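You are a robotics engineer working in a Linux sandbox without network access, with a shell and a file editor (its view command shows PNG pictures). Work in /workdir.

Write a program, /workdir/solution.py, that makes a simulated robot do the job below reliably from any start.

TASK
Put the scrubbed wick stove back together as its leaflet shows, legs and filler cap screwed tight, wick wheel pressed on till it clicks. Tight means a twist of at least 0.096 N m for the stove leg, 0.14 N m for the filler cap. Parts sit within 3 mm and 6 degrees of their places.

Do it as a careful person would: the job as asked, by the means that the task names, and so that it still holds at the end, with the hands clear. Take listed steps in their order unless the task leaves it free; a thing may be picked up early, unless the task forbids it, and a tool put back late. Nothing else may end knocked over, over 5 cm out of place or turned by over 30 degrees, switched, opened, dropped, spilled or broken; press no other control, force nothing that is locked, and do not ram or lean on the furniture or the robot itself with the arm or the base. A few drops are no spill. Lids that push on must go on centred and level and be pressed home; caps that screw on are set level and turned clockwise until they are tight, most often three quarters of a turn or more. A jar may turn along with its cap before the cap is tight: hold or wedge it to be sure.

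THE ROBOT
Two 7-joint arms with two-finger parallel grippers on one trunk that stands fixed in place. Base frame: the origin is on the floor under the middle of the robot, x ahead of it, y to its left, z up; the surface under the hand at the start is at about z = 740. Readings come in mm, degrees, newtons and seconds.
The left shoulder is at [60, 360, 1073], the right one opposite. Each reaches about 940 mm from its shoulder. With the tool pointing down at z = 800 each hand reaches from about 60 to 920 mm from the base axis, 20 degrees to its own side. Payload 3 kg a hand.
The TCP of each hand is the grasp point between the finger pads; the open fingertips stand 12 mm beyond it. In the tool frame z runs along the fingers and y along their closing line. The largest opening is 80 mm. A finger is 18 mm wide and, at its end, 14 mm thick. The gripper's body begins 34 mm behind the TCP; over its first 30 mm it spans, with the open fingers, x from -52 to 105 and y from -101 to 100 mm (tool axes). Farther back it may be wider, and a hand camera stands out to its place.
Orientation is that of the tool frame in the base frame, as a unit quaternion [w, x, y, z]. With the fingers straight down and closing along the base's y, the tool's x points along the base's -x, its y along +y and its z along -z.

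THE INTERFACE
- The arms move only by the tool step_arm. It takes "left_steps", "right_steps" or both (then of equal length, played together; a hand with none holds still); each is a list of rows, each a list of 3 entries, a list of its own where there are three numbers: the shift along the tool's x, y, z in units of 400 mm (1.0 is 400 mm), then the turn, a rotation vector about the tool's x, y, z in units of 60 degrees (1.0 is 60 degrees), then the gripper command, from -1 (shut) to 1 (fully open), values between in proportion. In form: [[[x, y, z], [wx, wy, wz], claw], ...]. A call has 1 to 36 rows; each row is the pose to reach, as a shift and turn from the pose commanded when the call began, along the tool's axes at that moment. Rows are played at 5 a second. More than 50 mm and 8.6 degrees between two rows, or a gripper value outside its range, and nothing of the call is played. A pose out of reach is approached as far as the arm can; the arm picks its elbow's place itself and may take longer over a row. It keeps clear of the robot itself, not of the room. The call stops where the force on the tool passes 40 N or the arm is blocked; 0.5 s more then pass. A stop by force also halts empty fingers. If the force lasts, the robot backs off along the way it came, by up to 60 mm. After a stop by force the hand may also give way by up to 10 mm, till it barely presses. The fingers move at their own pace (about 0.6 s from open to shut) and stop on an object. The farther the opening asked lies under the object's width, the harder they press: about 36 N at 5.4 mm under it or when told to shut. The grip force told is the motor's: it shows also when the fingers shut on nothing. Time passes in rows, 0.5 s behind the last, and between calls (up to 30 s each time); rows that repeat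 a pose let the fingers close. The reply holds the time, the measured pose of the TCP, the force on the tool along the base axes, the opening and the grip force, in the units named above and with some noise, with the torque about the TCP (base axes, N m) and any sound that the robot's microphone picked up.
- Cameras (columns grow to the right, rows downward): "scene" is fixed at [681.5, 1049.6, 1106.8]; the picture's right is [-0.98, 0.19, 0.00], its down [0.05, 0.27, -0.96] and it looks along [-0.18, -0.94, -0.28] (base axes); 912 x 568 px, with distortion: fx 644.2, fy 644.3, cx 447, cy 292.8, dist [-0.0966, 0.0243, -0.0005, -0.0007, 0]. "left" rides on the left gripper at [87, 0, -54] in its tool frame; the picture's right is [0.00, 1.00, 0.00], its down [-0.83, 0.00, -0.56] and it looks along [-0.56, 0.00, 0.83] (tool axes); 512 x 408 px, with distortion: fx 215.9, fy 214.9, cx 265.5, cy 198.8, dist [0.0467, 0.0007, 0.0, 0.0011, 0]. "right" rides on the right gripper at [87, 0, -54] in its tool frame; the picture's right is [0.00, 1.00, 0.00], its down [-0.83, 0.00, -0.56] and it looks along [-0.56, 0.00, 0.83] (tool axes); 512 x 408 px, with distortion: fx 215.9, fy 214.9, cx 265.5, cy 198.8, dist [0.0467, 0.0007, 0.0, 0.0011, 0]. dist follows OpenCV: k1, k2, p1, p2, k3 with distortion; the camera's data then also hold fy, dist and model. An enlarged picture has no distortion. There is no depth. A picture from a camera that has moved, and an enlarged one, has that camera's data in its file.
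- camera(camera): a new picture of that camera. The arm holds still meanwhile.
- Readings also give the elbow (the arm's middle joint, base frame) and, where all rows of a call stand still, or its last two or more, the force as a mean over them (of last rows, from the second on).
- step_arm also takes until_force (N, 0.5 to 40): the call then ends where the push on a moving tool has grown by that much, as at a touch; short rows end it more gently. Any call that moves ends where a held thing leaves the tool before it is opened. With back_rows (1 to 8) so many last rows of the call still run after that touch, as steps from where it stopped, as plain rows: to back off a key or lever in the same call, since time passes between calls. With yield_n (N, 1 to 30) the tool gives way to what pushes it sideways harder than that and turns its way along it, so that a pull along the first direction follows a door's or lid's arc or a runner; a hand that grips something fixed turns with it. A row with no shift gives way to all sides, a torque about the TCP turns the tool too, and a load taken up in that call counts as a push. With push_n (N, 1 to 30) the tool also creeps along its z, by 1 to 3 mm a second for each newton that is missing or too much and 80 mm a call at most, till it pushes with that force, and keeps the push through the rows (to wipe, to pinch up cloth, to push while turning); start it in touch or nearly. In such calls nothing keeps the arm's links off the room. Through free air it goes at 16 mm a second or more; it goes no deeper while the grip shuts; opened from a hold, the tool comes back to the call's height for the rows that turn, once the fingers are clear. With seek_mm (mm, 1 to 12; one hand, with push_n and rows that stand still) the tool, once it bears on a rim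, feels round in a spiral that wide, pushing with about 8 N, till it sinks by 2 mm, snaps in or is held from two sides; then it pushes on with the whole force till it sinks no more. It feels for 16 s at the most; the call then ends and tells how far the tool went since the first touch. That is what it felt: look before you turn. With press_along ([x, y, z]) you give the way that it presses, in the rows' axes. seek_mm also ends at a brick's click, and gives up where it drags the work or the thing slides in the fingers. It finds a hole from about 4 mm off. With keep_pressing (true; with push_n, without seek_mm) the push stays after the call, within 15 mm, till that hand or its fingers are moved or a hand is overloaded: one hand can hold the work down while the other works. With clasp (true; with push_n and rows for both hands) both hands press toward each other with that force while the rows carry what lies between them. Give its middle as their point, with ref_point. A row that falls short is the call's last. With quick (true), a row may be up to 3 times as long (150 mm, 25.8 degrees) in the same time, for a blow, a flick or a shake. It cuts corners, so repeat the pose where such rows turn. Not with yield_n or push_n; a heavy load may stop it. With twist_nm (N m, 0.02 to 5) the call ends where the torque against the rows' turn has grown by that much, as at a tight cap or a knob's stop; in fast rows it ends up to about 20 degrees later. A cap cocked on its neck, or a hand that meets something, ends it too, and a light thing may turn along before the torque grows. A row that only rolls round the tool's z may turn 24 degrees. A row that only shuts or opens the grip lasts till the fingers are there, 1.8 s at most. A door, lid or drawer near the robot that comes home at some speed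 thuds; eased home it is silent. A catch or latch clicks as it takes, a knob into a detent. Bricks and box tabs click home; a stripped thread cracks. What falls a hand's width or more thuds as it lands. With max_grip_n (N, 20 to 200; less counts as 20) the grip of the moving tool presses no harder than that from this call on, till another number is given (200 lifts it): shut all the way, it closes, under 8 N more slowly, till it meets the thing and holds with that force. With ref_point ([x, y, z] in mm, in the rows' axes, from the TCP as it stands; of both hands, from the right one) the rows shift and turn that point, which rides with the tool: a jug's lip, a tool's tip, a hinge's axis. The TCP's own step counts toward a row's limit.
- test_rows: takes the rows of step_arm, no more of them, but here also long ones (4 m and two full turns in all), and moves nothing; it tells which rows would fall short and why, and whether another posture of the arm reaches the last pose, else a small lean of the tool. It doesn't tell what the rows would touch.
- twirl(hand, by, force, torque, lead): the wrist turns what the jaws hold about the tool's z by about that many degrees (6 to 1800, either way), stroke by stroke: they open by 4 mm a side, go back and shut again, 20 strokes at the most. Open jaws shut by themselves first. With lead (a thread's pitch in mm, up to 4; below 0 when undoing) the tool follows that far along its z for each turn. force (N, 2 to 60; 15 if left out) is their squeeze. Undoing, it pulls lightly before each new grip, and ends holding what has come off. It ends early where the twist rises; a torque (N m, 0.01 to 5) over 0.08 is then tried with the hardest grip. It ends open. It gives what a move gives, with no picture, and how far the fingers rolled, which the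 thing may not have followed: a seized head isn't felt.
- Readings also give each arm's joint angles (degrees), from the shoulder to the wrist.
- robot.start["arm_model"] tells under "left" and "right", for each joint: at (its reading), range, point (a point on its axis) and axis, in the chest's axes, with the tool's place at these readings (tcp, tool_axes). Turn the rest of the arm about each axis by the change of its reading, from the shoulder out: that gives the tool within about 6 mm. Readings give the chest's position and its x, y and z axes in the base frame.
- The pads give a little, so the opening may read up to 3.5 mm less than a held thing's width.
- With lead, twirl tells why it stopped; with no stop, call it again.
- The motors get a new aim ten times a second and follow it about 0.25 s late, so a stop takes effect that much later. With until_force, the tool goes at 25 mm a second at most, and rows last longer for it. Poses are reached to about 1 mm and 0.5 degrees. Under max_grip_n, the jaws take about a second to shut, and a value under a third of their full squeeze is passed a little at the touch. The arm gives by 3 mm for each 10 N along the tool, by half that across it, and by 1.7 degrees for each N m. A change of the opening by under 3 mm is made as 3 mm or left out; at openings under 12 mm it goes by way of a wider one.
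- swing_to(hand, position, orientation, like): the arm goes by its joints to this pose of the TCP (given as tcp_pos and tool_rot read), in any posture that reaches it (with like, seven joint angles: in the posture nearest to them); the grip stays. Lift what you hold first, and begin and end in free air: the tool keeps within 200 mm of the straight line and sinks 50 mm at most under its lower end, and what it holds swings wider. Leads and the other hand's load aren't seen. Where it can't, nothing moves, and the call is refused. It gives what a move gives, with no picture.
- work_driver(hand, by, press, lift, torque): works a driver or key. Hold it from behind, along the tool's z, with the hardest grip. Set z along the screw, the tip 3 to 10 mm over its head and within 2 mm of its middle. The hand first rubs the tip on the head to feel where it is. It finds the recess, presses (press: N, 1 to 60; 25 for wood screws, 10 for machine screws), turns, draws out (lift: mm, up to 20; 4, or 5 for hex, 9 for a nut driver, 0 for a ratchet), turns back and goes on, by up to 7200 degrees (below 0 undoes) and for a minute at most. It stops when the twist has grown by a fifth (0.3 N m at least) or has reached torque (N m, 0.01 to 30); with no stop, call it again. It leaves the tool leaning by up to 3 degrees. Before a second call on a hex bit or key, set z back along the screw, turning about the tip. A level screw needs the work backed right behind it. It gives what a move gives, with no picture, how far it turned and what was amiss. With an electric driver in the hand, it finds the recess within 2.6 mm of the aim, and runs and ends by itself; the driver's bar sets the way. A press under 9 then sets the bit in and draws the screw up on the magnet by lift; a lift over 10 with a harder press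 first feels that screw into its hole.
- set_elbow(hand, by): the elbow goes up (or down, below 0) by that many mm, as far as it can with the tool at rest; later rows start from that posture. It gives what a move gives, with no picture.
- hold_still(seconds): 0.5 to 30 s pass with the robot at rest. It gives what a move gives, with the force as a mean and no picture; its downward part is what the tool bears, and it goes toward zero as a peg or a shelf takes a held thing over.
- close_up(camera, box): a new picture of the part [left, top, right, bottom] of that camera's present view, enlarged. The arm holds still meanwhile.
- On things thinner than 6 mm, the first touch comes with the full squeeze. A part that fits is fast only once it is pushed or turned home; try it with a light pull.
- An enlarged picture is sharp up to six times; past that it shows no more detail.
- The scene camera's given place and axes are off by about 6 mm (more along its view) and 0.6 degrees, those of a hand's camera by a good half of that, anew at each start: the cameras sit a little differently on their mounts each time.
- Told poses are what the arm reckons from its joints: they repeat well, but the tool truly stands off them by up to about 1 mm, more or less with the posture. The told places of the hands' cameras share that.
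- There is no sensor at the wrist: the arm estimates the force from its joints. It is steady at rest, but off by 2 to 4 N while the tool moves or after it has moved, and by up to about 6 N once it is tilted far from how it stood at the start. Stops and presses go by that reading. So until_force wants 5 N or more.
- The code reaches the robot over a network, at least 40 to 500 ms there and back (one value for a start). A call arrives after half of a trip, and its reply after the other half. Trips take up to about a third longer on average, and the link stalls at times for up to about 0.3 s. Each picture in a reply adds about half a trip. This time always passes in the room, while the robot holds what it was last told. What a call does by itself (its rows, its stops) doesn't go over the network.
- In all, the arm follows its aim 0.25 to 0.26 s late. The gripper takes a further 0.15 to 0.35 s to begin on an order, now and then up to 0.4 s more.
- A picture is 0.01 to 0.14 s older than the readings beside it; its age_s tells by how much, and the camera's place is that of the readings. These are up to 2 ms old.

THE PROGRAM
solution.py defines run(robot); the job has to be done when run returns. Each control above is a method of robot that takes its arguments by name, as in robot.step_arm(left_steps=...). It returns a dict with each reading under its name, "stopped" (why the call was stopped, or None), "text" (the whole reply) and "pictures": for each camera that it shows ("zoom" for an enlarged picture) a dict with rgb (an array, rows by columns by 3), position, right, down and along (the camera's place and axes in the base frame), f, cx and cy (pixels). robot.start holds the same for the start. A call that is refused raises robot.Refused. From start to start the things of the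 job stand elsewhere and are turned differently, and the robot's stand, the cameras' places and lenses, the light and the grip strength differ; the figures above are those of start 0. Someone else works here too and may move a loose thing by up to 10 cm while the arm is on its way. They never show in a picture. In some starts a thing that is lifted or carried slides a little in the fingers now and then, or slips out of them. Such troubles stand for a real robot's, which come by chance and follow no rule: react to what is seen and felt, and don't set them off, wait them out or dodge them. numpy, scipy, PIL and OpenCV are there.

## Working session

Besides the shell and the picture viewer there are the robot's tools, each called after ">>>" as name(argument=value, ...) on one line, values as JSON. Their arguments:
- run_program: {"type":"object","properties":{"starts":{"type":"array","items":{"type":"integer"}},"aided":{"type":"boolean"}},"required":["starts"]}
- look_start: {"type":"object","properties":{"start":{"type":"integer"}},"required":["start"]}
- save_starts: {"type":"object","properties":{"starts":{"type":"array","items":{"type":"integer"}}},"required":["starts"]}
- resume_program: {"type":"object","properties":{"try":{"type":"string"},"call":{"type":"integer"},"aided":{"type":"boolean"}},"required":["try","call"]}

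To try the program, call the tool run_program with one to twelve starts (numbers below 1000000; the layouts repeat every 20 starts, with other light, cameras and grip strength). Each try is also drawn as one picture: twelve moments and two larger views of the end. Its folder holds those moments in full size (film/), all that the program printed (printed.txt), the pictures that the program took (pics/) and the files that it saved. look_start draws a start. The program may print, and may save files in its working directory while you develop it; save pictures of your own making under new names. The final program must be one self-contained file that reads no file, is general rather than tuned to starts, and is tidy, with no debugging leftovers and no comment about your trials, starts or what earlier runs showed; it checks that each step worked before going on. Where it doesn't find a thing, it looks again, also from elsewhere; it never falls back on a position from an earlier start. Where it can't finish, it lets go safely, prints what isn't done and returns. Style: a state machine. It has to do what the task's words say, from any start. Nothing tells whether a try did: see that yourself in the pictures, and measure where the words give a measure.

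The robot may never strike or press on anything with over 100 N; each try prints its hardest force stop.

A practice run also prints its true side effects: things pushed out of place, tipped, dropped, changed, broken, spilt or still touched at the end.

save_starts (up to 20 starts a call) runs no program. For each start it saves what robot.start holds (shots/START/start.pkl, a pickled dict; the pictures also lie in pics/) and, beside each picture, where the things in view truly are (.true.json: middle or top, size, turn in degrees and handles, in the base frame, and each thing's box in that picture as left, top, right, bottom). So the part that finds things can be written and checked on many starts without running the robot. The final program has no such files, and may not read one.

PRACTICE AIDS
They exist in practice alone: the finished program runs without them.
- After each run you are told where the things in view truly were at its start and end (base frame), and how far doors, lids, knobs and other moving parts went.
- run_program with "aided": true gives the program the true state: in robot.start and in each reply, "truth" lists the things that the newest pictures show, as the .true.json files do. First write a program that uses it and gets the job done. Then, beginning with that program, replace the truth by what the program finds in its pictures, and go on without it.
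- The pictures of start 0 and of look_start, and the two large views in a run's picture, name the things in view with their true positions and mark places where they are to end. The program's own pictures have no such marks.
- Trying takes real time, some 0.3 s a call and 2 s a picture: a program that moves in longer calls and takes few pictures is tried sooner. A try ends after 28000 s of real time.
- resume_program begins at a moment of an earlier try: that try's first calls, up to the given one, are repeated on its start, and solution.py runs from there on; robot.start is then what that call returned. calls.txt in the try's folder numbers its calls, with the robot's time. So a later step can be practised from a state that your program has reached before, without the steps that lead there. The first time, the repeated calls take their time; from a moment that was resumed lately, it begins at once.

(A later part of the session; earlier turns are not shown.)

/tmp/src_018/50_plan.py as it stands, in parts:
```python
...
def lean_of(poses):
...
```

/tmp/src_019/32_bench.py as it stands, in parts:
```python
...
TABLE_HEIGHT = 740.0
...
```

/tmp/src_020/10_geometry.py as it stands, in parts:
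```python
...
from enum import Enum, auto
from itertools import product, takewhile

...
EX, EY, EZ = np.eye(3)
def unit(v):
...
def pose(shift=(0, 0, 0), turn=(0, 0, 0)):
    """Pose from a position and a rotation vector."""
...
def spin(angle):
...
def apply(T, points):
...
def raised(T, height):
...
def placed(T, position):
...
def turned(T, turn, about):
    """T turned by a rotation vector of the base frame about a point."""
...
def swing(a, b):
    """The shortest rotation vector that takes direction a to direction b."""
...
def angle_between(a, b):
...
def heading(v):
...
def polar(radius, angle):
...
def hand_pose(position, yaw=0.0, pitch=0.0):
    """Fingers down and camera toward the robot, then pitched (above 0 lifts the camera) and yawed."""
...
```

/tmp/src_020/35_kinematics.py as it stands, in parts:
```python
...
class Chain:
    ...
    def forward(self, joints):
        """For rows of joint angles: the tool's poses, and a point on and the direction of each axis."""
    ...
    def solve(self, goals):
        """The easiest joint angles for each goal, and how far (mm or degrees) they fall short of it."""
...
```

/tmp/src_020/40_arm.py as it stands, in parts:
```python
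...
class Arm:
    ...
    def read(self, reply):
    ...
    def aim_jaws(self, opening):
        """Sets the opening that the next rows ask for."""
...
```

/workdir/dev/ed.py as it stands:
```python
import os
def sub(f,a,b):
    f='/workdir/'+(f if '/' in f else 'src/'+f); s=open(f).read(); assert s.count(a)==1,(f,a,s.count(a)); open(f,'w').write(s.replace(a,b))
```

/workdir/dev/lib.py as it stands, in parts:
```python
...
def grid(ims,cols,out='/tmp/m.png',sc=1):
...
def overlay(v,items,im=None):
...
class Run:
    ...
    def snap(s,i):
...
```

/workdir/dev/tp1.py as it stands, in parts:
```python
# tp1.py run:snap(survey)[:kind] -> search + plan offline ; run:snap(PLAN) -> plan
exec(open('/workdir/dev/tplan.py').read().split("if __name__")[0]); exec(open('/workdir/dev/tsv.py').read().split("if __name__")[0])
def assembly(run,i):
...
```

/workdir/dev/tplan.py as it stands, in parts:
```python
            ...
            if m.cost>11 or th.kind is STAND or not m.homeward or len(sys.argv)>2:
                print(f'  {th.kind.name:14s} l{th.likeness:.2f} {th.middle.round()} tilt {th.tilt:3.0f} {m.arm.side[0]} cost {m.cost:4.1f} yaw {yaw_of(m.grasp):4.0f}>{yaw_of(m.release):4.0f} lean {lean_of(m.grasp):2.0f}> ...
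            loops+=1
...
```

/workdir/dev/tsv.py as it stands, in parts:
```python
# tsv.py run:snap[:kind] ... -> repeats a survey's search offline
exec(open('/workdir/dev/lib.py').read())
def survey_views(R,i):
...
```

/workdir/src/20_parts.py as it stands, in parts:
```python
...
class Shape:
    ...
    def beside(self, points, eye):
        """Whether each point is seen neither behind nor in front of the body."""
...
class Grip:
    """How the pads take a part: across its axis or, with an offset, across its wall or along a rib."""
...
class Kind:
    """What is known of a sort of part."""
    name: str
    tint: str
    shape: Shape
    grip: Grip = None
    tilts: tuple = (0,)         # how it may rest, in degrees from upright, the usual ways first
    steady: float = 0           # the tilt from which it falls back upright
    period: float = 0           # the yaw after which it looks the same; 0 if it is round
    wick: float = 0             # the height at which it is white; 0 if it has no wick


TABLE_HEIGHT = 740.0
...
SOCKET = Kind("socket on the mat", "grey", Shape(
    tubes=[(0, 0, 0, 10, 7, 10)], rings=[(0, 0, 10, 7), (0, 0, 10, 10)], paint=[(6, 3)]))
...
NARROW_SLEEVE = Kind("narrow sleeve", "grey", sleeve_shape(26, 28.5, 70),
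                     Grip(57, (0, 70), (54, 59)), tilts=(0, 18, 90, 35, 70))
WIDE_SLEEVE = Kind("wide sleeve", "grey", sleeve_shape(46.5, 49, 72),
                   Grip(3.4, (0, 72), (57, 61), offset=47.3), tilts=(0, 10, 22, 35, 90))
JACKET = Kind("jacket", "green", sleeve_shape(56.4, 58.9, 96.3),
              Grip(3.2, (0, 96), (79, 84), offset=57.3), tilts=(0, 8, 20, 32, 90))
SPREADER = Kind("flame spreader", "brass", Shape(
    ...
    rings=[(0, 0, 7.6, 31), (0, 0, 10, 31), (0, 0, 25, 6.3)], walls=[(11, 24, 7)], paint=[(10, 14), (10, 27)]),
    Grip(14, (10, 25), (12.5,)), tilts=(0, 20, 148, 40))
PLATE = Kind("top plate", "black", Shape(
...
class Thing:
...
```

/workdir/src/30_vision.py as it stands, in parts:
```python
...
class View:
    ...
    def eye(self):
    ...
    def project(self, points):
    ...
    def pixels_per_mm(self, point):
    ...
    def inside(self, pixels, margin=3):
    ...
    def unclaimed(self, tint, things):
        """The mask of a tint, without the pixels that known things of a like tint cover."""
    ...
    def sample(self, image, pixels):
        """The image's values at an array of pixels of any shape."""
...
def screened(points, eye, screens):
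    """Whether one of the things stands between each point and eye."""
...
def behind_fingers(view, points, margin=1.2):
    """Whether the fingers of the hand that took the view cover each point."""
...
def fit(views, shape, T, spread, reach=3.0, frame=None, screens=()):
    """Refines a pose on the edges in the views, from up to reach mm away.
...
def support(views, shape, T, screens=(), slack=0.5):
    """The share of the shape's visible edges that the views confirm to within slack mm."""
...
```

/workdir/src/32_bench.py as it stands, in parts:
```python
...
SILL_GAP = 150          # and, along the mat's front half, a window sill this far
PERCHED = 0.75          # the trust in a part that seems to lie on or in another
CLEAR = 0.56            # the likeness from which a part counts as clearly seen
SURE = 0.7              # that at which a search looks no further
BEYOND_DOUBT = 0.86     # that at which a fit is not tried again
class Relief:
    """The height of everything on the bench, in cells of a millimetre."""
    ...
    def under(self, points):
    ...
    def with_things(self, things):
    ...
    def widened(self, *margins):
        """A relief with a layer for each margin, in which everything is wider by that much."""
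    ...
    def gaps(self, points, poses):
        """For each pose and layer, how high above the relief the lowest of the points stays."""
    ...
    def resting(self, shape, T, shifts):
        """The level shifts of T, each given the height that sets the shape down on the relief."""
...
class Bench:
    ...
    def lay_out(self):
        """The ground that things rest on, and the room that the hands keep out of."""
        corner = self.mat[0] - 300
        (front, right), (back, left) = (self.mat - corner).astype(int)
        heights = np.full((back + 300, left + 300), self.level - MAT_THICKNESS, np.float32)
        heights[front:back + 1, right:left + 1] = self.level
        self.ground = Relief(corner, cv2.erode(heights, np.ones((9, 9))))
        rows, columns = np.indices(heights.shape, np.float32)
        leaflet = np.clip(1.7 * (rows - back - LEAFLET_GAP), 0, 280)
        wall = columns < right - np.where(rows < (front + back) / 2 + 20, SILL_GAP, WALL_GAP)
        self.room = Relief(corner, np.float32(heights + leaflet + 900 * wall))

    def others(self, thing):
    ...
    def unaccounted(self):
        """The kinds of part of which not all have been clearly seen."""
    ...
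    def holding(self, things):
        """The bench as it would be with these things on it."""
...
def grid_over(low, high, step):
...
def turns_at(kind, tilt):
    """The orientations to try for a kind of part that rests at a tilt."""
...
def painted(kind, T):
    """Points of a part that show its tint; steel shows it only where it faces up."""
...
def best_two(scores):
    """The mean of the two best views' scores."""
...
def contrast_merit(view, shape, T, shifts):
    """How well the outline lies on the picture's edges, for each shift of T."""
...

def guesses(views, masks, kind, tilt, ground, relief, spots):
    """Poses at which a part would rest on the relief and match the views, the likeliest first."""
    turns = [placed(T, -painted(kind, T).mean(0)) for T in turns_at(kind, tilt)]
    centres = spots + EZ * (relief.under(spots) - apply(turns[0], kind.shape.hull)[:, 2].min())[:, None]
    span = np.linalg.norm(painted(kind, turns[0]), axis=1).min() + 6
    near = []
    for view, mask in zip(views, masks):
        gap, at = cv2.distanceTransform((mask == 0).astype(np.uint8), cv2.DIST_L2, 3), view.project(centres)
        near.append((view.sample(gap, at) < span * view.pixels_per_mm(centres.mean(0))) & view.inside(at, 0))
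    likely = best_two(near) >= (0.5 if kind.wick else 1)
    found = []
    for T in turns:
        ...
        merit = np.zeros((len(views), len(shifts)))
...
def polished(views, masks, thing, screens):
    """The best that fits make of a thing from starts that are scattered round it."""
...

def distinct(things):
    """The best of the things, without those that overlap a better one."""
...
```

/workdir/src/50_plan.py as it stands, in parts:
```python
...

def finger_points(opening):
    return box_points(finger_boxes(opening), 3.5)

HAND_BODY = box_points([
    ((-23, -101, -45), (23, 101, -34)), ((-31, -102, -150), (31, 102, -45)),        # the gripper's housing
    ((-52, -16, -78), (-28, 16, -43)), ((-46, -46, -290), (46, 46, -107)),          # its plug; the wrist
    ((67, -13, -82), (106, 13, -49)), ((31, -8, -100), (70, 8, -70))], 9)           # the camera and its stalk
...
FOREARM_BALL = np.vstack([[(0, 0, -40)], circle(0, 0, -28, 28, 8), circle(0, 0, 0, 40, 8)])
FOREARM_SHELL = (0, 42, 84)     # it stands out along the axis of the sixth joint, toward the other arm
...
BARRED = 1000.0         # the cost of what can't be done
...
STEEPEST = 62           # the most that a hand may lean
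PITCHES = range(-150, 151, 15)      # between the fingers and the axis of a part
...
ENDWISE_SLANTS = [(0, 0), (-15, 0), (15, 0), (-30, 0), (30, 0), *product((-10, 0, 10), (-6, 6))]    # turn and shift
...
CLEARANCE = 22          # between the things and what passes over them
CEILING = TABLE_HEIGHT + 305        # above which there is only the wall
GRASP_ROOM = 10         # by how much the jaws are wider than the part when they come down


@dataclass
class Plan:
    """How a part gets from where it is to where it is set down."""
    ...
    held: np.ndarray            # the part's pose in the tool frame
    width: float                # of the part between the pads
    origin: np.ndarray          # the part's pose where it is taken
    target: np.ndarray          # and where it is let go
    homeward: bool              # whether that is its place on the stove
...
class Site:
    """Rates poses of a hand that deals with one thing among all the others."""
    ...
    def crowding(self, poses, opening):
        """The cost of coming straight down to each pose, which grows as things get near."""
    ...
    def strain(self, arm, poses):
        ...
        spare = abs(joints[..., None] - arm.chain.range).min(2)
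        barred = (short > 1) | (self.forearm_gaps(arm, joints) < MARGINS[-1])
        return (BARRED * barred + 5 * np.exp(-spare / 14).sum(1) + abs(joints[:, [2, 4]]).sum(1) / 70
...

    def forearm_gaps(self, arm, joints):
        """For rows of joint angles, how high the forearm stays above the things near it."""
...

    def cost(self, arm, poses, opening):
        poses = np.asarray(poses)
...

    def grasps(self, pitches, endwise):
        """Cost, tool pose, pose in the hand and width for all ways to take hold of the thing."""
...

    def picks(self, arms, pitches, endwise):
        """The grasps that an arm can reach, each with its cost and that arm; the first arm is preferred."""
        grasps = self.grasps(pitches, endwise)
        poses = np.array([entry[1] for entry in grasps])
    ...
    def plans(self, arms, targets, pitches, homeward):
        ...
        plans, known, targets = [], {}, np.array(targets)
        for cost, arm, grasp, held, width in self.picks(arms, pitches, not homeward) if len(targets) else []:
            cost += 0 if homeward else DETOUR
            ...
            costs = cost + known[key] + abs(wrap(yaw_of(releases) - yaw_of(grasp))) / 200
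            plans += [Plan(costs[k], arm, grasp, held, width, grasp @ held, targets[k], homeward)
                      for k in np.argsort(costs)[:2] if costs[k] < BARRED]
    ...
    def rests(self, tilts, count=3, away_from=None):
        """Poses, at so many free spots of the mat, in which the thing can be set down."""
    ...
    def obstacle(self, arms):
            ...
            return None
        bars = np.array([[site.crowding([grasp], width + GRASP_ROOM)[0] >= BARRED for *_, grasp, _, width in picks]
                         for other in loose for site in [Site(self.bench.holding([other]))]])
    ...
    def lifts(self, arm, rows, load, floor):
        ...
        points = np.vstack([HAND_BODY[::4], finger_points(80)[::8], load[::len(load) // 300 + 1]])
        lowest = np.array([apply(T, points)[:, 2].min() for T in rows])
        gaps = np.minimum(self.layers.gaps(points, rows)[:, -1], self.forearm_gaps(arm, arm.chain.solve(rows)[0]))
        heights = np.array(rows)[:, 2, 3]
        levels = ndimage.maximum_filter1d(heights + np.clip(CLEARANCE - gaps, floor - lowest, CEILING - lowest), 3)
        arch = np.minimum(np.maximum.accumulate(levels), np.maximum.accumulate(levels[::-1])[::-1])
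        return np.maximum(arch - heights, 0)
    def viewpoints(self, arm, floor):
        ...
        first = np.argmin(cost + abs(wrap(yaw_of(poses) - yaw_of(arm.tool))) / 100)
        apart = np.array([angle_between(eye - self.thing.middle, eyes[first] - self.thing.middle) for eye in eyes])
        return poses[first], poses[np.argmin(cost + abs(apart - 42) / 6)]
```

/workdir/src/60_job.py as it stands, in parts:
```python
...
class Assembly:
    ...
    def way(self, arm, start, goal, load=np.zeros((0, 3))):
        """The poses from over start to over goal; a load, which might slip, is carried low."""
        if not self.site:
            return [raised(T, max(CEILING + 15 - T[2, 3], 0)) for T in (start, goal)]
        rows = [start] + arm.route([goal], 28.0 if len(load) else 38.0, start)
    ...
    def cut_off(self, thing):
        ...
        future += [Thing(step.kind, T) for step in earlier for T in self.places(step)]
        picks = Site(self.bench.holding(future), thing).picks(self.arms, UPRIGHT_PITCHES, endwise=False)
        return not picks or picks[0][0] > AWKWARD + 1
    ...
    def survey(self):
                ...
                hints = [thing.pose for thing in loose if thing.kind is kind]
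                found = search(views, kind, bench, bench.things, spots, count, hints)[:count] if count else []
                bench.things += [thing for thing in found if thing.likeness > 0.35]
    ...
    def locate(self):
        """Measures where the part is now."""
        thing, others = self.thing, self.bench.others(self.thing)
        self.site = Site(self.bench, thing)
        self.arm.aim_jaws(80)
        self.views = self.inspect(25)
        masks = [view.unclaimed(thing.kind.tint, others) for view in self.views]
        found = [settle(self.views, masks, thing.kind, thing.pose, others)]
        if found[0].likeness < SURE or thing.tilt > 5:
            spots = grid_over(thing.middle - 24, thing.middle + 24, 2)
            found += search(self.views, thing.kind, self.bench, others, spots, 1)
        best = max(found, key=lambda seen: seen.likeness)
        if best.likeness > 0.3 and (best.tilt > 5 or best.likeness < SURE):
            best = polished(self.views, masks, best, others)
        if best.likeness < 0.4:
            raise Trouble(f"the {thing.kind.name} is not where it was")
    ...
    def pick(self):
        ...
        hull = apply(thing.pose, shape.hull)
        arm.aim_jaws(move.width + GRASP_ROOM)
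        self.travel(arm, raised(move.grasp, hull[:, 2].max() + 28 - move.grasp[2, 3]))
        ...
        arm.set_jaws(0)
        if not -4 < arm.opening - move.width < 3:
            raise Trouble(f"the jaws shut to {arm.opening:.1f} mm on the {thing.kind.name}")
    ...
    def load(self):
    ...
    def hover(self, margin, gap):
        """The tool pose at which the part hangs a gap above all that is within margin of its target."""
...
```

```bash
cd /workdir && python - <<'E'
s=open('src/32_bench.py').read()
a=s.index('def guesses(views, masks'); b=s.index('def distinct(things):')
new='''class Search:
    """Looks in some views for parts of one kind, beside the things that are known."""

    def __init__(self, views, kind, bench, known):
        self.views, self.kind, self.shape, self.known = views, kind, kind.shape, known
        self.ground, self.relief = bench.ground, bench.ground.with_things(known)
        self.props = self.relief.widened(6)
        self.masks = [view.unclaimed(kind.tint, known) for view in views]

    def find(self, spots, count, hints=()):
        """The parts that show at the hinted poses or at the spots, the best first."""
        found = distinct([self.settle(T) for T in hints])
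        for rank, tilt in enumerate(self.kind.tilts):
            sure = [thing for thing in found if thing.likeness > SURE]
            if len(sure) >= count and (hints or rank > (self.shape.radius < 20)):
                break
            self.masks, tried = [view.unclaimed(self.kind.tint, self.known + sure[:count - 1]) for view in self.views], []
            for T in self.guesses(tilt, spots):
                middle = apply(T, self.shape.middle)
                axes = [axis for at, axis in tried if np.linalg.norm(at - middle) < max(self.shape.radius, 15)]
                if len(axes) < 3 and all(angle_between(axis, T[:3, 2]) > 15 for axis in axes):
                    tried.append((middle, T[:3, 2]))
                    thing = self.settle(T)
                    thing.likeness *= DOUBT if self.perched(thing) else 1
                    found = distinct(found + [thing])
                    if len(tried) > 2 * max(count - len(sure), 0) + 2:
                        break
        return found

    def guesses(self, tilt, spots):
        """Poses at which a part would rest on the relief and match the views, the likeliest first."""
        kind, shape = self.kind, self.shape
        turns = [placed(T, -painted(kind, T).mean(0)) for T in turns_at(kind, tilt)]
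        centres = spots + EZ * (self.relief.under(spots) - apply(turns[0], shape.hull)[:, 2].min())[:, None]
        span = np.linalg.norm(painted(kind, turns[0]), axis=1).min() + 6
        near = []
        for view, mask in zip(self.views, self.masks):
            gap, at = cv2.distanceTransform(np.uint8(mask == 0), cv2.DIST_L2, 3), view.project(centres)
            near.append((view.sample(gap, at) < span * view.pixels_per_mm(centres.mean(0))) & view.inside(at, 0))
        likely = best_two(near) >= (0.5 if kind.wick else 1)
        wicks = [view.mask("wick") if kind.wick else None for view in self.views]
        found = []
        for T in turns:
            shifts = self.relief.resting(shape, T, spots[likely])
            merit = np.zeros((len(self.views), len(shifts)))
            for row, view, mask, shown in zip(merit, self.views, self.masks, np.array(near)[:, likely]):
                at = view.project(painted(kind, T) + shifts[shown, None])
                row[shown] = (view.sample(mask, at) * view.inside(at)).mean(1)
            merit *= np.where(shifts[:, 2] > self.ground.resting(shape, T, shifts)[:, 2] + 5, DOUBT ** 2, 1)
            colour = best_two(merit)
            keep = np.argsort(-colour)[:min(6000 // len(turns) + 100, (colour > 0.25).sum())]
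            merit, shifts = np.sqrt(merit[:, keep]), shifts[keep]
            for row, view, wick in zip(merit, self.views, wicks):
                row[row > 0] *= contrast_merit(view, shape, T, shifts[row > 0])
                if kind.wick:
                    row *= 0.3 + 0.7 * view.sample(wick, view.project(apply(T, EZ * kind.wick) + shifts))
            found += [(value, T, shift) for value, shift in zip(best_two(merit), shifts)]
        return (pose(shift) @ T for _, T, shift in sorted(found, key=lambda entry: -entry[0]))

    def settle(self, T, reach=3.5):
        """The part that shows near T, either way round; it is taken as upright unless it clearly leans."""
        starts = [(T, 10)]
        if T[2, 2] > 0.97:
            starts.append((turned(T, swing(T[:3, 2], EZ), apply(T, self.shape.points.mean(0))), 0))
        if abs(T[2, 2]) < 0.5 or 180 in self.kind.tilts:
            starts.append((T @ turned(np.eye(4), EX * 180, self.shape.painted.mean(0)), 10))
        things = []
        for start, lean in starts:
            T = self.refine(start, lean, reach)
            trust = (0.9 if lean and start[2, 2] > 0.9 else 1) * (DOUBT if self.toppling(T) else 1)
            things.append(Thing(self.kind, T, trust * self.likeness(T)))
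        return max(things, key=lambda thing: thing.likeness)

    def polish(self, thing):
        """The best that fits make of a part from starts that are scattered round it."""
        scatter = np.random.default_rng(0)
        for _ in range(40):
            if thing.likeness > BEYOND_DOUBT:
                break
            start = pose(scatter.normal(0, (3, 3, 0.5))) @ turned(thing.pose, EZ * scatter.normal(0, 2), thing.middle)
            thing = max(thing, self.settle(start, 2.5), key=lambda seen: seen.likeness)
        return thing

    def refine(self, T, lean, reach):
        """Fits a part that is near T, letting it lean by about so many degrees."""
        shape, period = self.shape, self.kind.period
        shares = [view.inside(view.project(painted(self.kind, T))).mean() for view in self.views]
        views = [self.views[k] for k in np.argsort(shares)[-4:] if shares[k] > 0]
        across = unit(np.cross(EZ, T[:3, 2] + 1e-3 * EX))
        frame = pose(apply(T, shape.middle), EZ * heading(across))
        turns = (lean / 3, 0, lean) if abs(T[2, 2]) < 0.1 else (lean, lean, 2 * lean * abs(T[:2, 2]).max())
        T = fit(views, shape, T, (6, 6, 2.5 if lean else 1.5, *turns), reach, frame, self.known)
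        if period:
            yaws = np.arange(-period / 2, period / 2, 2.5)
            T = max((T @ spin(yaw) for yaw in yaws), key=lambda T: support(views, shape, T, self.known, 1.0))
            T = fit(views, shape, T, (3, 3, 1.5, lean, lean, 3), 2.5, screens=self.known)
        return T

    def likeness(self, T):
        """How well the views confirm a part by its edges, its colour and its standing out, from 0 to 1."""
        kind, shape, scores = self.kind, self.shape, []
        points = painted(kind, T)
        for view, mask in zip(self.views, self.masks):
            pixels = view.project(points)
            seen = view.inside(pixels) & ~screened(points, view.eye, self.known) & ~behind_fingers(view, points)
            if seen.mean() > 0.3:
                halo = view.project(apply(T, shape.halo[shape.beside(shape.halo, apply(inverse(T), view.eye))]))
                wick = view.sample(view.mask("wick"), view.project(apply(T, [EZ * kind.wick])))[0] if kind.wick else 1
                scores.append((support([view], shape, T, self.known, 0.9), view.sample(mask, pixels[seen]).mean(),
                               wick, view.sample(mask, halo).sum() / max(len(halo), 1)))
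        if not scores:
            return 0.0
        edges, colour, wick, halo = np.transpose(scores)
        hue = (colour.max() + best_two(colour)) / 2 * (0.3 + 0.7 * wick.mean()) * min(1.2 - halo.mean(), 1)
        return float(edges.mean() * np.sqrt(hue) * (1 if len(scores) >= min(2, len(self.views)) else 0.6))

    def perched(self, thing):
        """Whether a part seems to lie on or in another."""
        return abs(self.ground.gaps(self.shape.hull, [thing.pose])[0, 0]) > 6 or any(
            np.linalg.norm((thing.middle - other.middle)[:2]) < other.shape.radius - self.shape.radius
            for other in self.known if other.kind is not SOCKET)

    def toppling(self, T):
        """Whether a slender part at T would have nothing under one of its halves."""
        if self.shape.height < 4 * self.shape.radius or abs(T[2, 2]) > 0.8:
            return False
        points = apply(T, self.shape.surface[::5])
        borne = self.shape.surface[::5, 2][points[:, 2] < self.props.under(points)[:, 0] + 4] / self.shape.height
        return not ((borne < 0.55).any() and (borne > 0.45).any())


'''
s=s[:a]+new+s[b:]
s=s.replace('PERCHED = 0.75          # the trust in a part that seems to lie on or in another','DOUBT = 0.75            # the trust in a part that seems to rest in an unlikely way')
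open('src/32_bench.py','w').write(s)
exec(open('dev/ed.py').read())
sub('60_job.py','found = search(views, kind, bench, bench.things, spots, count, hints)[:count] if count else []','found = Search(views, kind, bench, bench.things).find(spots, count, hints)[:count] if count else []')
sub('60_job.py','''        masks = [view.unclaimed(thing.kind.tint, others) for view in self.views]
        found = [settle(self.views, masks, thing.kind, thing.pose, others)]
        if found[0].likeness < SURE or thing.tilt > 5:
            spots = grid_over(thing.middle - 24, thing.middle + 24, 2)
            found += search(self.views, thing.kind, self.bench, others, spots, 1)
        best = max(found, key=lambda seen: seen.likeness)
        if best.likeness > 0.3 and (best.tilt > 5 or best.likeness < SURE):
            best = polished(self.views, masks, best, others)
''','''        search = Search(self.views, thing.kind, self.bench, self.bench.others(thing))
        best = search.settle(thing.pose)
        if best.likeness < SURE or best.tilt > 5:
            rivals = search.find(grid_over(thing.middle - 24, thing.middle + 24, 2), 1)
            best = search.polish(max([best] + rivals, key=lambda seen: seen.likeness))
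''')
sub('60_job.py','''        thing, others = self.thing, self.bench.others(self.thing)
        self.site = Site(self.bench, thing)''','''        thing = self.thing
        self.site = Site(self.bench, thing)''')
open('dev/lib.py','a').write('''
def search(V,kind,b,known,spots,n,hints=()): return Search(V,kind,b,known).find(spots,n,hints)
def locate(V,b,th):
    S=Search(V,th.kind,b,b.others(th)); best=S.settle(th.pose)
    if best.likeness<SURE or best.tilt>5: best=S.polish(max([best]+S.find(grid_over(th.middle-24,th.middle+24,2),1),key=lambda s:s.likeness))
    return best
''')
E
cat > dev/tloc.py <<'E'
exec(open('/workdir/dev/lib.py').read())
for a in sys.argv[1:]:
    run,i=a.split(':'); i=int(i); R=Run(run if '_' in run else os.environ.get('RUN','020')+'_start'+run); d=R.snap(i); th=R.snap(i+1)['th']; V=R.views(i)[:2]; t0=time.time()
    p=locate(V,d['b'],d['th'])
    print(a,th.kind.name,th.middle,th.pose[:3,2],'%.2f'%th.likeness,'->',p.middle,p.pose[:3,2],'%.2f'%p.likeness,'%.0fs'%(time.time()-t0))
E
python dev/tloc.py 31:158 31:167 31:176 33:182 22:182 33:193 34:37 36:25 38:47 38:40 38:268 34:127 22:130 36:136
```

```text
31:158 leg [453.53 258.01 759.31] [-0.8   0.6  -0.01] 0.72 -> [460.77 249.55 758.67] [ 0.79 -0.62  0.01] 0.93 1s
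31:167 leg [439.14 259.19 769.4 ] [-0.78  0.59 -0.17] 0.65 -> [447.83 252.58 764.92] [-0.79  0.6  -0.16] 0.82 5s
31:176 leg [452.2  252.65 754.87] [ 0.81 -0.58  0.03] 0.70 -> [450.63 253.63 753.01] [-0.84  0.53  0.09] 0.75 7s
33:182 leg [506.59 281.28 758.69] [ 0.57 -0.82  0.01] 0.92 -> [506.61 281.27 759.  ] [ 0.57 -0.82  0.01] 0.92 1s
22:182 leg [470.19 111.01 766.81] [-0.31 -0.94 -0.13] 0.87 -> [469.88 111.13 765.05] [-0.3  -0.95 -0.11] 0.90 3s
33:193 leg [506.48 280.89 758.71] [ 0.57 -0.82  0.01] 0.87 -> [506.61 280.89 758.94] [ 0.56 -0.83  0.01] 0.86 4s
34:37 filler cap [447.62 -67.83 761.61] [-0. -0.  1.] 0.80 -> [447.23 -67.97 760.83] [-0.01 -0.01 -1.  ] 0.96 1s
36:25 wick wheel [676.88  83.26 759.35] [-0. -0.  1.] 0.74 -> [676.67  83.18 760.04] [-0.01 -0.01 -1.  ] 0.91 1s
38:47 filler cap [443.3  -55.96 813.58] [ 0.06 -0.04 -1.  ] 0.91 -> [443.05 -55.63 814.64] [-0.   -0.01  1.  ] 0.80 0s
38:40 filler cap [ 378.26 -380.76  758.23] [-0.41  0.03  0.91] 0.89 -> [ 378.38 -379.93  756.3 ] [-0.39  0.01  0.92] 0.86 1s
38:268 pot stand [ 581.88 -180.31  766.96] [ 0. -0.  1.] 0.57 -> [ 576.09 -176.97  766.04] [-0.  0.  1.] 0.93 9s
34:127 wick holder [505.24 188.02 755.71] [-0.69  0.73 -0.01] 0.91 -> [505.34 188.16 755.81] [-0.69  0.73 -0.  ] 0.93 1s
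22:130 wick holder [507.76 -70.49 808.78] [-1.   -0.03 -0.01] 0.89 -> [507.76 -70.49 808.78] [-1.   -0.03 -0.01] 0.89 2s
36:136 wick holder [514.69  49.05 755.86] [-0.87 -0.5  -0.  ] 0.93 -> [514.67  49.05 756.1 ] [-0.87 -0.5   0.  ] 0.93 1s
```

```bash
cd /workdir && python - <<'E'
exec(open('dev/ed.py').read())
sub('50_plan.py','''        apart = np.array([angle_between(eye - self.thing.middle, eyes[first] - self.thing.middle) for eye in eyes])
''','''        rays = np.cross(eyes - self.thing.middle, T[:3, 2]) if self.thing.tilt > 45 else eyes - self.thing.middle
        apart = np.array([angle_between(ray, rays[first]) for ray in rays])
''')
E
cat > /tmp/n1.py <<'E'
exec(open('/workdir/dev/tp1.py').read().rsplit("if __name__",1)[0])
ims=[]
for a in sys.argv[1:]:
    run,i=a.split(':'); i=int(i); A,R=assembly(run if '_' in run else '020_start'+run,i); th=A.thing; S=Site(A.bench,th)
    g=S.grasps(PITCHES,True); p=S.picks(A.arms,PITCHES,True); free=Site(A.bench.holding([th]),th)
    print(a,th.kind.name,th.middle.round(),th.pose[:3,2],'grasps',len(g),'picks',len(p),'alone',len(free.grasps(PITCHES,True)),len(free.picks(A.arms,PITCHES,True)),'rests',len(S.rests([0])),len(S.rests([90])))
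    print('    ',sorted({(round(lean_of(x[2])),round(x[4]),round(angle_between(x[3][:3,2],-EZ)),round(x[3][2,3])) for x in p})[:8])
    ims.append(overlay(R.views(i-1)[0],[(th.shape,th.pose)]))
grid(ims,3,sc=.8)
E
python /tmp/n1.py 34:26 34:128 36:137 22:131 34:196 38:200 34:223 22:183 26:260
```

```text
34:26 wick wheel [557.  54. 811.] [-0.01 -0.01 -1.  ] grasps 0 picks 0 alone 360 527 rests 54 108
     []
34:128 wick holder [505. 188. 756.] [-0.69  0.73 -0.01] grasps 0 picks 0 alone 166 280 rests 54 108
     []
36:137 wick holder [515.  49. 756.] [-0.87 -0.5  -0.  ] grasps 0 picks 0 alone 166 293 rests 54 108
     []
22:131 wick holder [508. -70. 809.] [-1.   -0.03 -0.01] grasps 0 picks 0 alone 359 596 rests 54 108
     []
34:196 narrow sleeve [718.  -7. 779.] [0.99 0.1  0.02] grasps 0 picks 0 alone 32 22 rests 54 108
     []
38:200 narrow sleeve [596. 134. 780.] [ 0.31 -0.95 -0.  ] grasps 0 picks 0 alone 44 72 rests 54 108
     []
34:223 jacket [ 830. -143.  802.] [ 0.26 -0.96 -0.07] grasps 0 picks 0 alone 0 0 rests 54 36
     []
22:183 leg [470. 111. 767.] [-0.31 -0.94 -0.13] grasps 0 picks 0 alone 26 43 rests 54 36
     []
26:260 flame spreader [ 488. -210.  764.] [ 0.11  0.49 -0.87] grasps 0 picks 0 alone 0 0 rests 54 108
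     []
```

View /tmp/m.png

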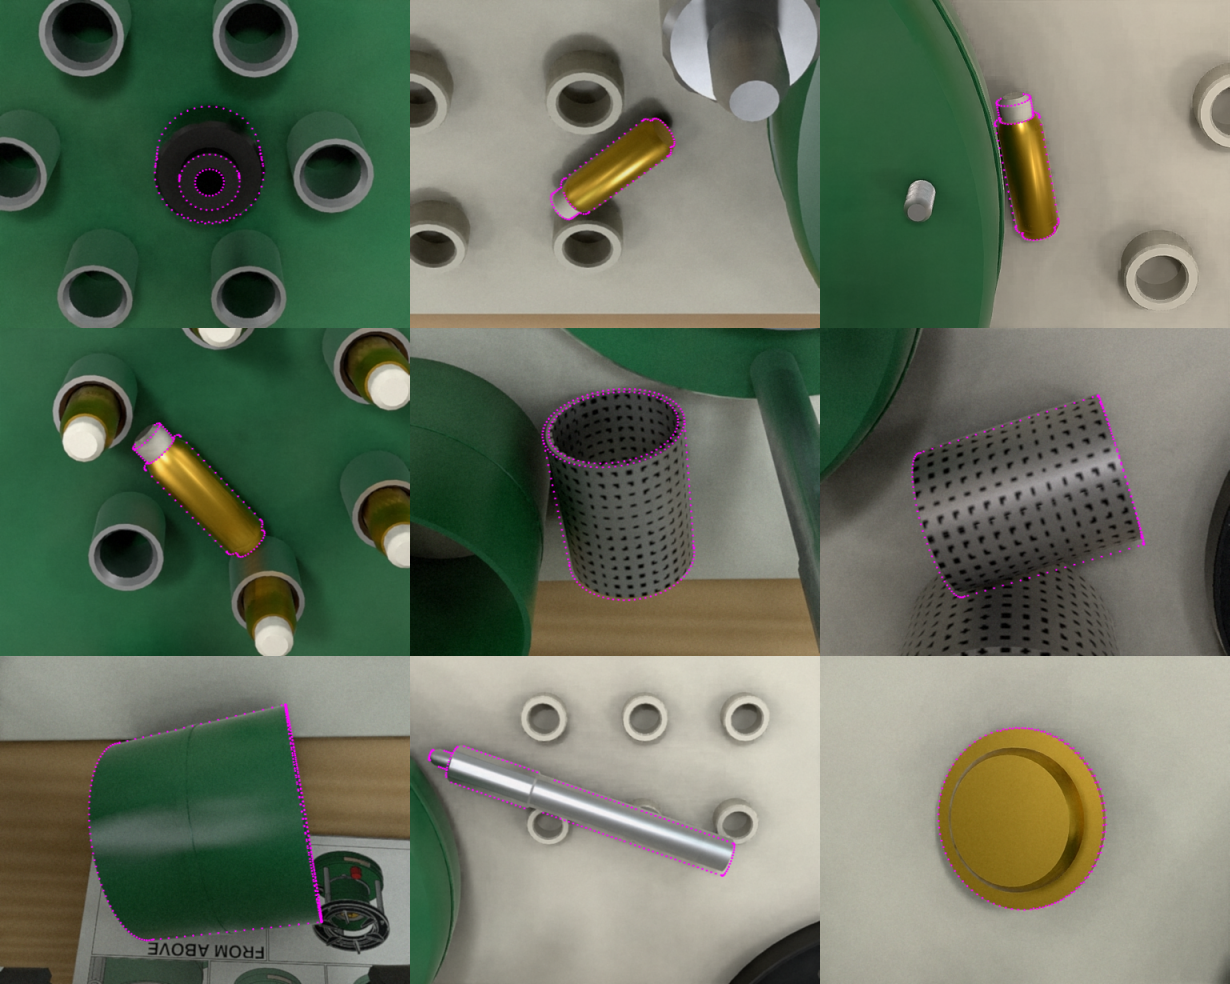

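```bash
cd /workdir && python - <<'E'
exec(open('dev/ed.py').read())
sub('20_parts.py','''    wick: float = 0             # the height at which it is white; 0 if it has no wick
''','''    wick: float = 0             # the height at which it is white; 0 if it has no wick
    spare_grip: Grip = None     # for when it has fallen over
''')
sub('20_parts.py','''    Grip(14, (10, 25), (12.5,)), tilts=(0, 20, 148, 40))''','''    Grip(14, (10, 25), (12.5,)), tilts=(0, 20, 148, 40), steady=35, spare_grip=Grip(62, (6, 12), ()))''')
sub('20_parts.py','''Grip(57, (0, 70), (54, 59)), tilts=(0, 18, 90, 35, 70))''','''Grip(57, (0, 70), (54, 59)), tilts=(0, 18, 90, 35, 70), steady=20,
                     spare_grip=Grip(3.4, (0, 70), (), offset=27))''')
sub('20_parts.py','''offset=47.3), tilts=(0, 10, 22, 35, 90))''','''offset=47.3), tilts=(0, 10, 22, 35, 90), steady=20)''')
sub('20_parts.py','''offset=57.3), tilts=(0, 8, 20, 32, 90))''','''offset=57.3), tilts=(0, 8, 20, 32, 90), steady=20)''')
s=open('src/50_plan.py').read()
a=s.index('    def grasps(self, pitches, endwise):'); b=s.index('    def picks(self')
s=s[:a]+'''    def holds(self, anyhow):
        """Grips of the thing, each with the frame that it lies in and the thing's pose to go with it.

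        With anyhow, those count too that serve only to bring a fallen part to a better spot.
        """
        kind, shape, T = self.thing.kind, self.thing.shape, self.thing.pose
        if not kind.period:
            T = pose(T[:3, 3], EZ * heading(T[:3, 2])) @ pose(turn=EY * self.thing.tilt)
        grips = [kind.grip]
        if anyhow and self.thing.tilt > 45:
            grips += [replace(grip, tips=np.linspace(grip.band[0] - 13, grip.band[1] - 7, 9))
                      for grip in (kind.grip, kind.spare_grip) if grip]
        holds = [(grip, T @ spin(angle), T @ spin(0 if kind.period else angle))
                 for grip in grips for angle in grip.angles]
        if anyhow and shape.height < 60:
            endwise, across = Grip(shape.height, (-4, 4), (-5,)), T @ pose(shape.middle, -90 * EY)
            holds += [(endwise, across @ spin(angle + slant) @ pose(EX * shift), T) for angle in (-90, 90)
                      for slant, shift in ENDWISE_SLANTS[:None if shape.height > 4 * shape.radius else 1]]
        return [hold for hold in holds if abs(hold[1][2, 1]) <= 0.2]

    def grasps(self, pitches, anyhow):
        """Cost, tool pose, pose in the hand, width and opening for all ways to take hold of the thing."""
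        own, found = self.bench.ground.with_things([self.thing]).widened(0, 3), []
        for grip, frame, part in self.holds(anyhow):
            line = np.outer(np.arange(*grip.band, 0.5), EZ)
            for pitch, tip, offset in product(pitches, grip.tips, {grip.offset, -grip.offset}):
                along, aslant = polar(1, pitch)
                aim = frame @ hand_pose((0, offset, tip + max(12 * along, -7 * along) + 9 * abs(aslant)), 0, pitch)
                for room, risk in GRASP_ROOMS if lean_of(aim) <= STEEPEST else []:
                    opening = grip.width + room
                    gap = min(relief.gaps(finger_points(opening), [aim])[0, 0] for relief in (self.layers, own))
                    grasp = raised(aim, max(1.5 - gap, 0))
                    x, _, z = apply(inverse(grasp) @ frame, line).T
                    contact = 0.5 * ((abs(x) < 7.8) & (abs(z - 2.5) < 8.3)).sum()
                    if contact >= 4 and own.gaps(HAND_BODY, [grasp])[0, 1] > 2:
                        cost = risk + 18 / min(contact, 9) + 20 * abs(grasp[2, 1]) + min(abs(pitch), 30) / 20
                        cost += self.crowding([grasp], opening)[0]
                        found.append((cost, grasp, inverse(grasp) @ part, grip.width, opening))
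                        break
        return [entry for entry in found if entry[0] < BARRED]

'''+s[b:]
s=s.replace('''GRASP_ROOM = 10         # by how much the jaws are wider than the part when they come down''','''GRASP_ROOMS = [(10, 0), (5, 4)]     # by how much the jaws are wider than the part when they come down, at what cost''')
s=s.replace('''    def picks(self, arms, pitches, endwise):''','''    def picks(self, arms, pitches, anyhow):''').replace('grasps = self.grasps(pitches, endwise)','grasps = self.grasps(pitches, anyhow)')
s=s.replace('''    width: float                # of the part between the pads
''','''    width: float                # of the part between the pads
    opening: float              # of the jaws as they come down
''')
s=s.replace('for cost, arm, grasp, held, width in self.picks','for cost, arm, grasp, held, width, opening in self.picks').replace('Plan(costs[k], arm, grasp, held, width, grasp @ held','Plan(costs[k], arm, grasp, held, width, opening, grasp @ held')
s=s.replace('site.crowding([grasp], width + GRASP_ROOM)[0] >= BARRED for *_, grasp, _, width in picks','site.crowding([grasp], opening)[0] >= BARRED for _, _, grasp, *_, opening in picks')
s=s.replace('''def finger_points(opening):
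''','''@lru_cache
def finger_points(opening):
''')
open('src/50_plan.py','w').write(s)
sub('10_geometry.py','from itertools import','from functools import lru_cache\nfrom itertools import')
sub('60_job.py','arm.aim_jaws(move.width + GRASP_ROOM)','arm.aim_jaws(move.opening)')
sub('60_job.py','UPRIGHT_PITCHES, endwise=False)','UPRIGHT_PITCHES, anyhow=False)')
sub('dev/tplan.py','m.width+10','m.opening')
E
python dev/tp1.py 020_start34:26 020_start34:128 020_start36:137 020_start22:131 020_start34:196 020_start38:200 020_start34:223 020_start22:183 020_start26:260 020_start26:60 2>&1 | cut -c1-150
```

```text
020_start34:26
  !! no way to take the wick wheel [557.  54. 811.] 179 4s
020_start34:128
  !! no way to take the wick holder [505. 188. 756.] 90 9s
020_start36:137
  !! no way to take the wick holder [515.  49. 756.] 90 9s
020_start22:131
  !! no way to take the wick holder [508. -70. 809.] 91 10s
020_start34:196
  -> State.LOCATE jacket [ 726. -100.  797.]
  jacket         [ 726. -100.  797.] tilt   0 r cost 11.5 w3 yaw    1>  -0 lean  0> 0 REST [ 580. -175.] 1.4s
  -> State.CHOOSE jacket [ 580. -175.  798.]
  -> State.CHOOSE jacket [ 580. -175.  798.]
  -> State.CHOOSE jacket [ 580. -175.  798.]
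020_start38:200
  narrow sleeve  [596. 134. 780.] tilt  90 l cost 16.3 w57 yaw  -72>-140 lean 15>15 REST [488. 388.] 8.3s
  narrow sleeve  [461. 366. 780.] tilt  90 l cost 16.9 w57 yaw -140>-160 lean 60>30 HOME 0.2s
020_start34:223
  !! no way to take the jacket [ 830. -143.  802.] 94 2s
020_start22:183
  leg            [470. 111. 767.] tilt  98 r cost 16.1 w18 yaw   72>  60 lean  7>15 REST [ 556. -211.] 17.4s
  leg            [ 520. -274.  759.] tilt  90 r cost 20.8 w18 yaw -120> 160 lean 45>45 REST [ 520. -274.] 1.3s
  leg            [ 520. -274.  823.] tilt   0 r cost  2.9 w18 yaw   30>  30 lean  0> 0 HOME 0.1s
020_start26:260
  flame spreader [ 488. -210.  764.] tilt 150 r cost 16.5 w62 yaw   78> 140 lean 15>30 REST [ 609. -223.] 4.5s
  flame spreader [ 600. -215.  779.] tilt 105 r cost 20.1 w62 yaw  -40>  20 lean 15>55 REST [ 527. -273.] 2.0s
  flame spreader [ 520. -275.  774.] tilt  35 r cost  6.6 w14 yaw   20>  10 lean 20>15 HOME 0.3s
020_start26:60
  filler cap     [ 403. -457.  757.] tilt  27 r cost 15.1 w31 yaw  -88> 160 lean 12>15 REST [ 670. -255.] 0.3s
  filler cap     [ 670. -255.  762.] tilt   0 r cost  4.6 w31 yaw   30>  30 lean  0> 0 HOME 0.1s
```

```bash
cd /workdir && sed -i 's/steady=35, spare_grip/steady=62, spare_grip/' src/20_parts.py && python dev/tp1.py 020_start26:260 2>&1 | cut -c1-150; python dev/tplan.py "['019_start110','019_start104']" | cut -c1-170; cat > /tmp/w1.py <<'E'
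exec(open('/workdir/dev/tp1.py').read().rsplit("if __name__",1)[0])
R=Run('019_start106')
for i,s in enumerate(R.snaps):
    if s[1]=='CARRY':
        A,_=assembly('019_start106',i); d=R.snap(i); m=d['move']; A.move=Plan(**dict(m,arm=A.arms[m['arm']],opening=0)); A.site=Site(A.bench,A.thing); t0=time.time()
        w=A.way(A.move.arm,raised(m['grasp'],25),A.hover(20,14),A.load())
        print(f'{A.thing.kind.name:15s}',[round(apply(T,A.load())[:,2].min()-750) for T in w],'%.2fs'%(time.time()-t0),A.bench.unaccounted() and [k.name for k in A.bench.unaccounted()])
E
python /tmp/w1.py | cut -c1-200
```

```text
020_start26:260
  flame spreader [ 488. -210.  764.] tilt 150 r cost 16.5 w62 yaw   78> 140 lean 15>30 REST [ 609. -223.] 4.4s
  flame spreader [ 600. -215.  779.] tilt 105 r cost 15.6 w62 yaw  140> 140 lean 15>28 REST [ 608. -222.] 2.6s
  flame spreader [ 600. -215.  780.] tilt  62 r cost  9.3 w14 yaw  140> 160 lean 32>30 HOME 0.1s
== 019_start110 [555.  46.] [[-114.0, -440.0], [243.0, 440.0]]
  wick wheel     l0.70 [540. 374. 758.] tilt   0 l cost 19.0 yaw -170>-170 lean 30>30 crowd 7.5 1.0  0.9s
  wick holder    l0.82 [545. 507. 745.] tilt  92 l cost 15.3 yaw   91>-130 lean 32>60 crowd 0.0 0.5  0.4s
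  pot stand      l0.87 [ 789. -310.  764.] tilt   0 r cost  4.0 yaw   67>  60 lean  0> 0 crowd 0.0 0.0  0.3s
== 019_start104 [605. -56.] [[-114.0, -439.0], [244.0, 440.0]]
  wick holder    l0.78 [511. 239. 769.] tilt   0 r cost 13.8 yaw   20>  90 lean 30>30 crowd 4.5 0.0  1.3s
  pot stand      l0.84 [ 800. -406.  764.] tilt   0 r cost  4.1 yaw   79>  60 lean  0> 0 crowd 0.0 0.0  0.5s
fuel strainer   [105, 105, 104, 104, 93, 93, 93, 93, 93, 93, 93, 94, 88] 0.02s []
wick wheel      [68, 69, 73, 73, 93, 93, 93, 93, 93, 93, 93] 0.02s []
filler cap      [295, 295, 44, 44, 45, 45, 45, 45, 46, 46, 45, 43] 0.02s []
filler cap      [28, 30, 36, 41, 66, 77, 77, 86, 92, 93, 99, 99, 99] 0.03s []
wick holder     [54, 73, 73, 73, 93, 93, 93, 93, 93] 0.02s []
wick holder     [31, 53, 64, 73, 73, 93, 93, 93, 93, 102, 102] 0.03s []
wick holder     [31, 31, 47, 64, 73, 84, 84, 93, 93, 93, 93] 0.03s []
wick holder     [126, 126, 104, 104, 104, 104, 104, 104, 104, 104, 104, 104] 0.02s []
wick holder     [72, 72, 72, 73, 73, 73, 73, 73, 77, 93, 101, 101] 0.02s []
wick holder     [134, 148, 149, 154, 154, 154, 154, 147, 147, 108, 108, 108, 108, 108, 108, 108] 0.02s []
wick trough     [73, 84, 96, 113, 113, 113, 113, 113, 113] 0.02s []
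leg             [47, 47, 47, 47, 47, 49, 54, 73, 73, 98, 106, 106, 106, 106] 0.02s []
leg             [47, 47, 47, 47, 47, 47, 49, 53, 73, 98, 106, 118, 118, 118, 118, 118, 110] 0.02s []
leg             [24, 30, 35, 41, 46, 52, 57, 62, 68, 73, 84, 98, 98] 0.02s []
narrow sleeve   [91, 91, 91, 208, 219, 219, 219, 219, 219, 219, 118] 0.03s ['narrow sleeve']
narrow sleeve   [149, 149, 118] 0.02s ['narrow sleeve']
wide sleeve     [77, 109, 157, 157, 219, 219, 219, 219, 219, 219, 219] 0.03s []
jacket          [23, 40, 85, 128, 219, 219, 219, 219, 219, 219, 219, 219] 0.03s []
flame spreader  [36, 36, 45, 55, 65, 76, 86, 139, 150, 207, 219, 219, 219, 219, 219, 194] 0.03s []
top plate       [23, 34, 45, 56, 68, 79, 90, 101, 112, 219, 219, 219, 219, 219, 219, 219, 219, 219] 0.04s []
pot stand       [24, 35, 46, 57, 68, 79, 90, 101, 223, 223, 223, 223, 223, 223, 223, 223, 223, 223] 0.04s []
```

```bash
cd /workdir && python - <<'E'
exec(open('dev/ed.py').read())
s=open('src/50_plan.py').read()
a=s.index('    def forearm_gaps'); b=s.index('    def cost(self')
s=s[:a]+s[b:]
s=s.replace('''@dataclass
class Plan:''','''def forearm_gaps(arm, joints, layers):
    """For rows of joint angles, how high the forearm stays above the widest layer of a relief."""
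    _, points, axes = arm.chain.forward(joints)
    forearm = np.linspace(points[:, 3], points[:, 4], 7)
    skin = np.vstack([forearm - arm.sign * out * axes[:, 5] for out in FOREARM_SHELL])[..., None, :] + FOREARM_BALL
    return (skin[..., 2] - layers.under(skin)[..., -1]).min((0, 2))


@dataclass
class Plan:''')
s=s.replace('self.forearm_gaps(arm, joints) <','forearm_gaps(arm, joints, self.layers) <')
s=s.replace('''        lowest = np.array([apply(T, points)[:, 2].min() for T in rows])
        gaps = np.minimum(self.layers.gaps(points, rows)[:, -1], self.forearm_gaps(arm, arm.chain.solve(rows)[0]))
        heights = np.array(rows)[:, 2, 3]
        levels = ndimage.maximum_filter1d(heights + np.clip(CLEARANCE - gaps, floor - lowest, CEILING - lowest), 3)
''','''        lowest, heights = np.array([apply(T, points)[:, 2].min() for T in rows]), np.array(rows)[:, 2, 3]
        widest = self.layers.heights[..., -1:]
        things = Relief(self.layers.corner, np.where(widest < WALL_HEIGHT, widest, TABLE_HEIGHT))
        gaps = np.minimum(things.gaps(points, rows)[:, 0], forearm_gaps(arm, arm.chain.solve(rows)[0], things))
        levels = ndimage.maximum_filter1d(heights + np.maximum(CLEARANCE - gaps, floor - lowest), 3)
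''')
s=s.replace('''CEILING = TABLE_HEIGHT + 305        # above which there is only the wall
''','')
open('src/50_plan.py','w').write(s)
sub('32_bench.py','np.float32(heights + leaflet + 900 * wall)','np.float32(np.where(wall, WALL_HEIGHT, heights + leaflet))')
sub('32_bench.py','DOUBT = 0.75','WALL_HEIGHT = 1700\nDOUBT = 0.75')
sub('60_job.py','max(CEILING + 15 - T[2, 3], 0)','max(TABLE_HEIGHT + 320 - T[2, 3], 0)')
E
python /tmp/w1.py | head -4| cut -c1-200; DROPS=all LIMIT=6 python dev/build.py
```

```text
fuel strainer   [105, 105, 104, 104, 93, 93, 93, 93, 93, 93, 93, 94, 88] 0.03s []
wick wheel      [68, 69, 73, 73, 93, 93, 93, 93, 93, 93, 93] 0.03s []
filler cap      [21, 21, 29, 43, 45, 45, 45, 45, 46, 46, 45, 43] 0.03s []
filler cap      [28, 30, 36, 41, 66, 77, 77, 86, 92, 93, 99, 99, 99] 0.03s []
```

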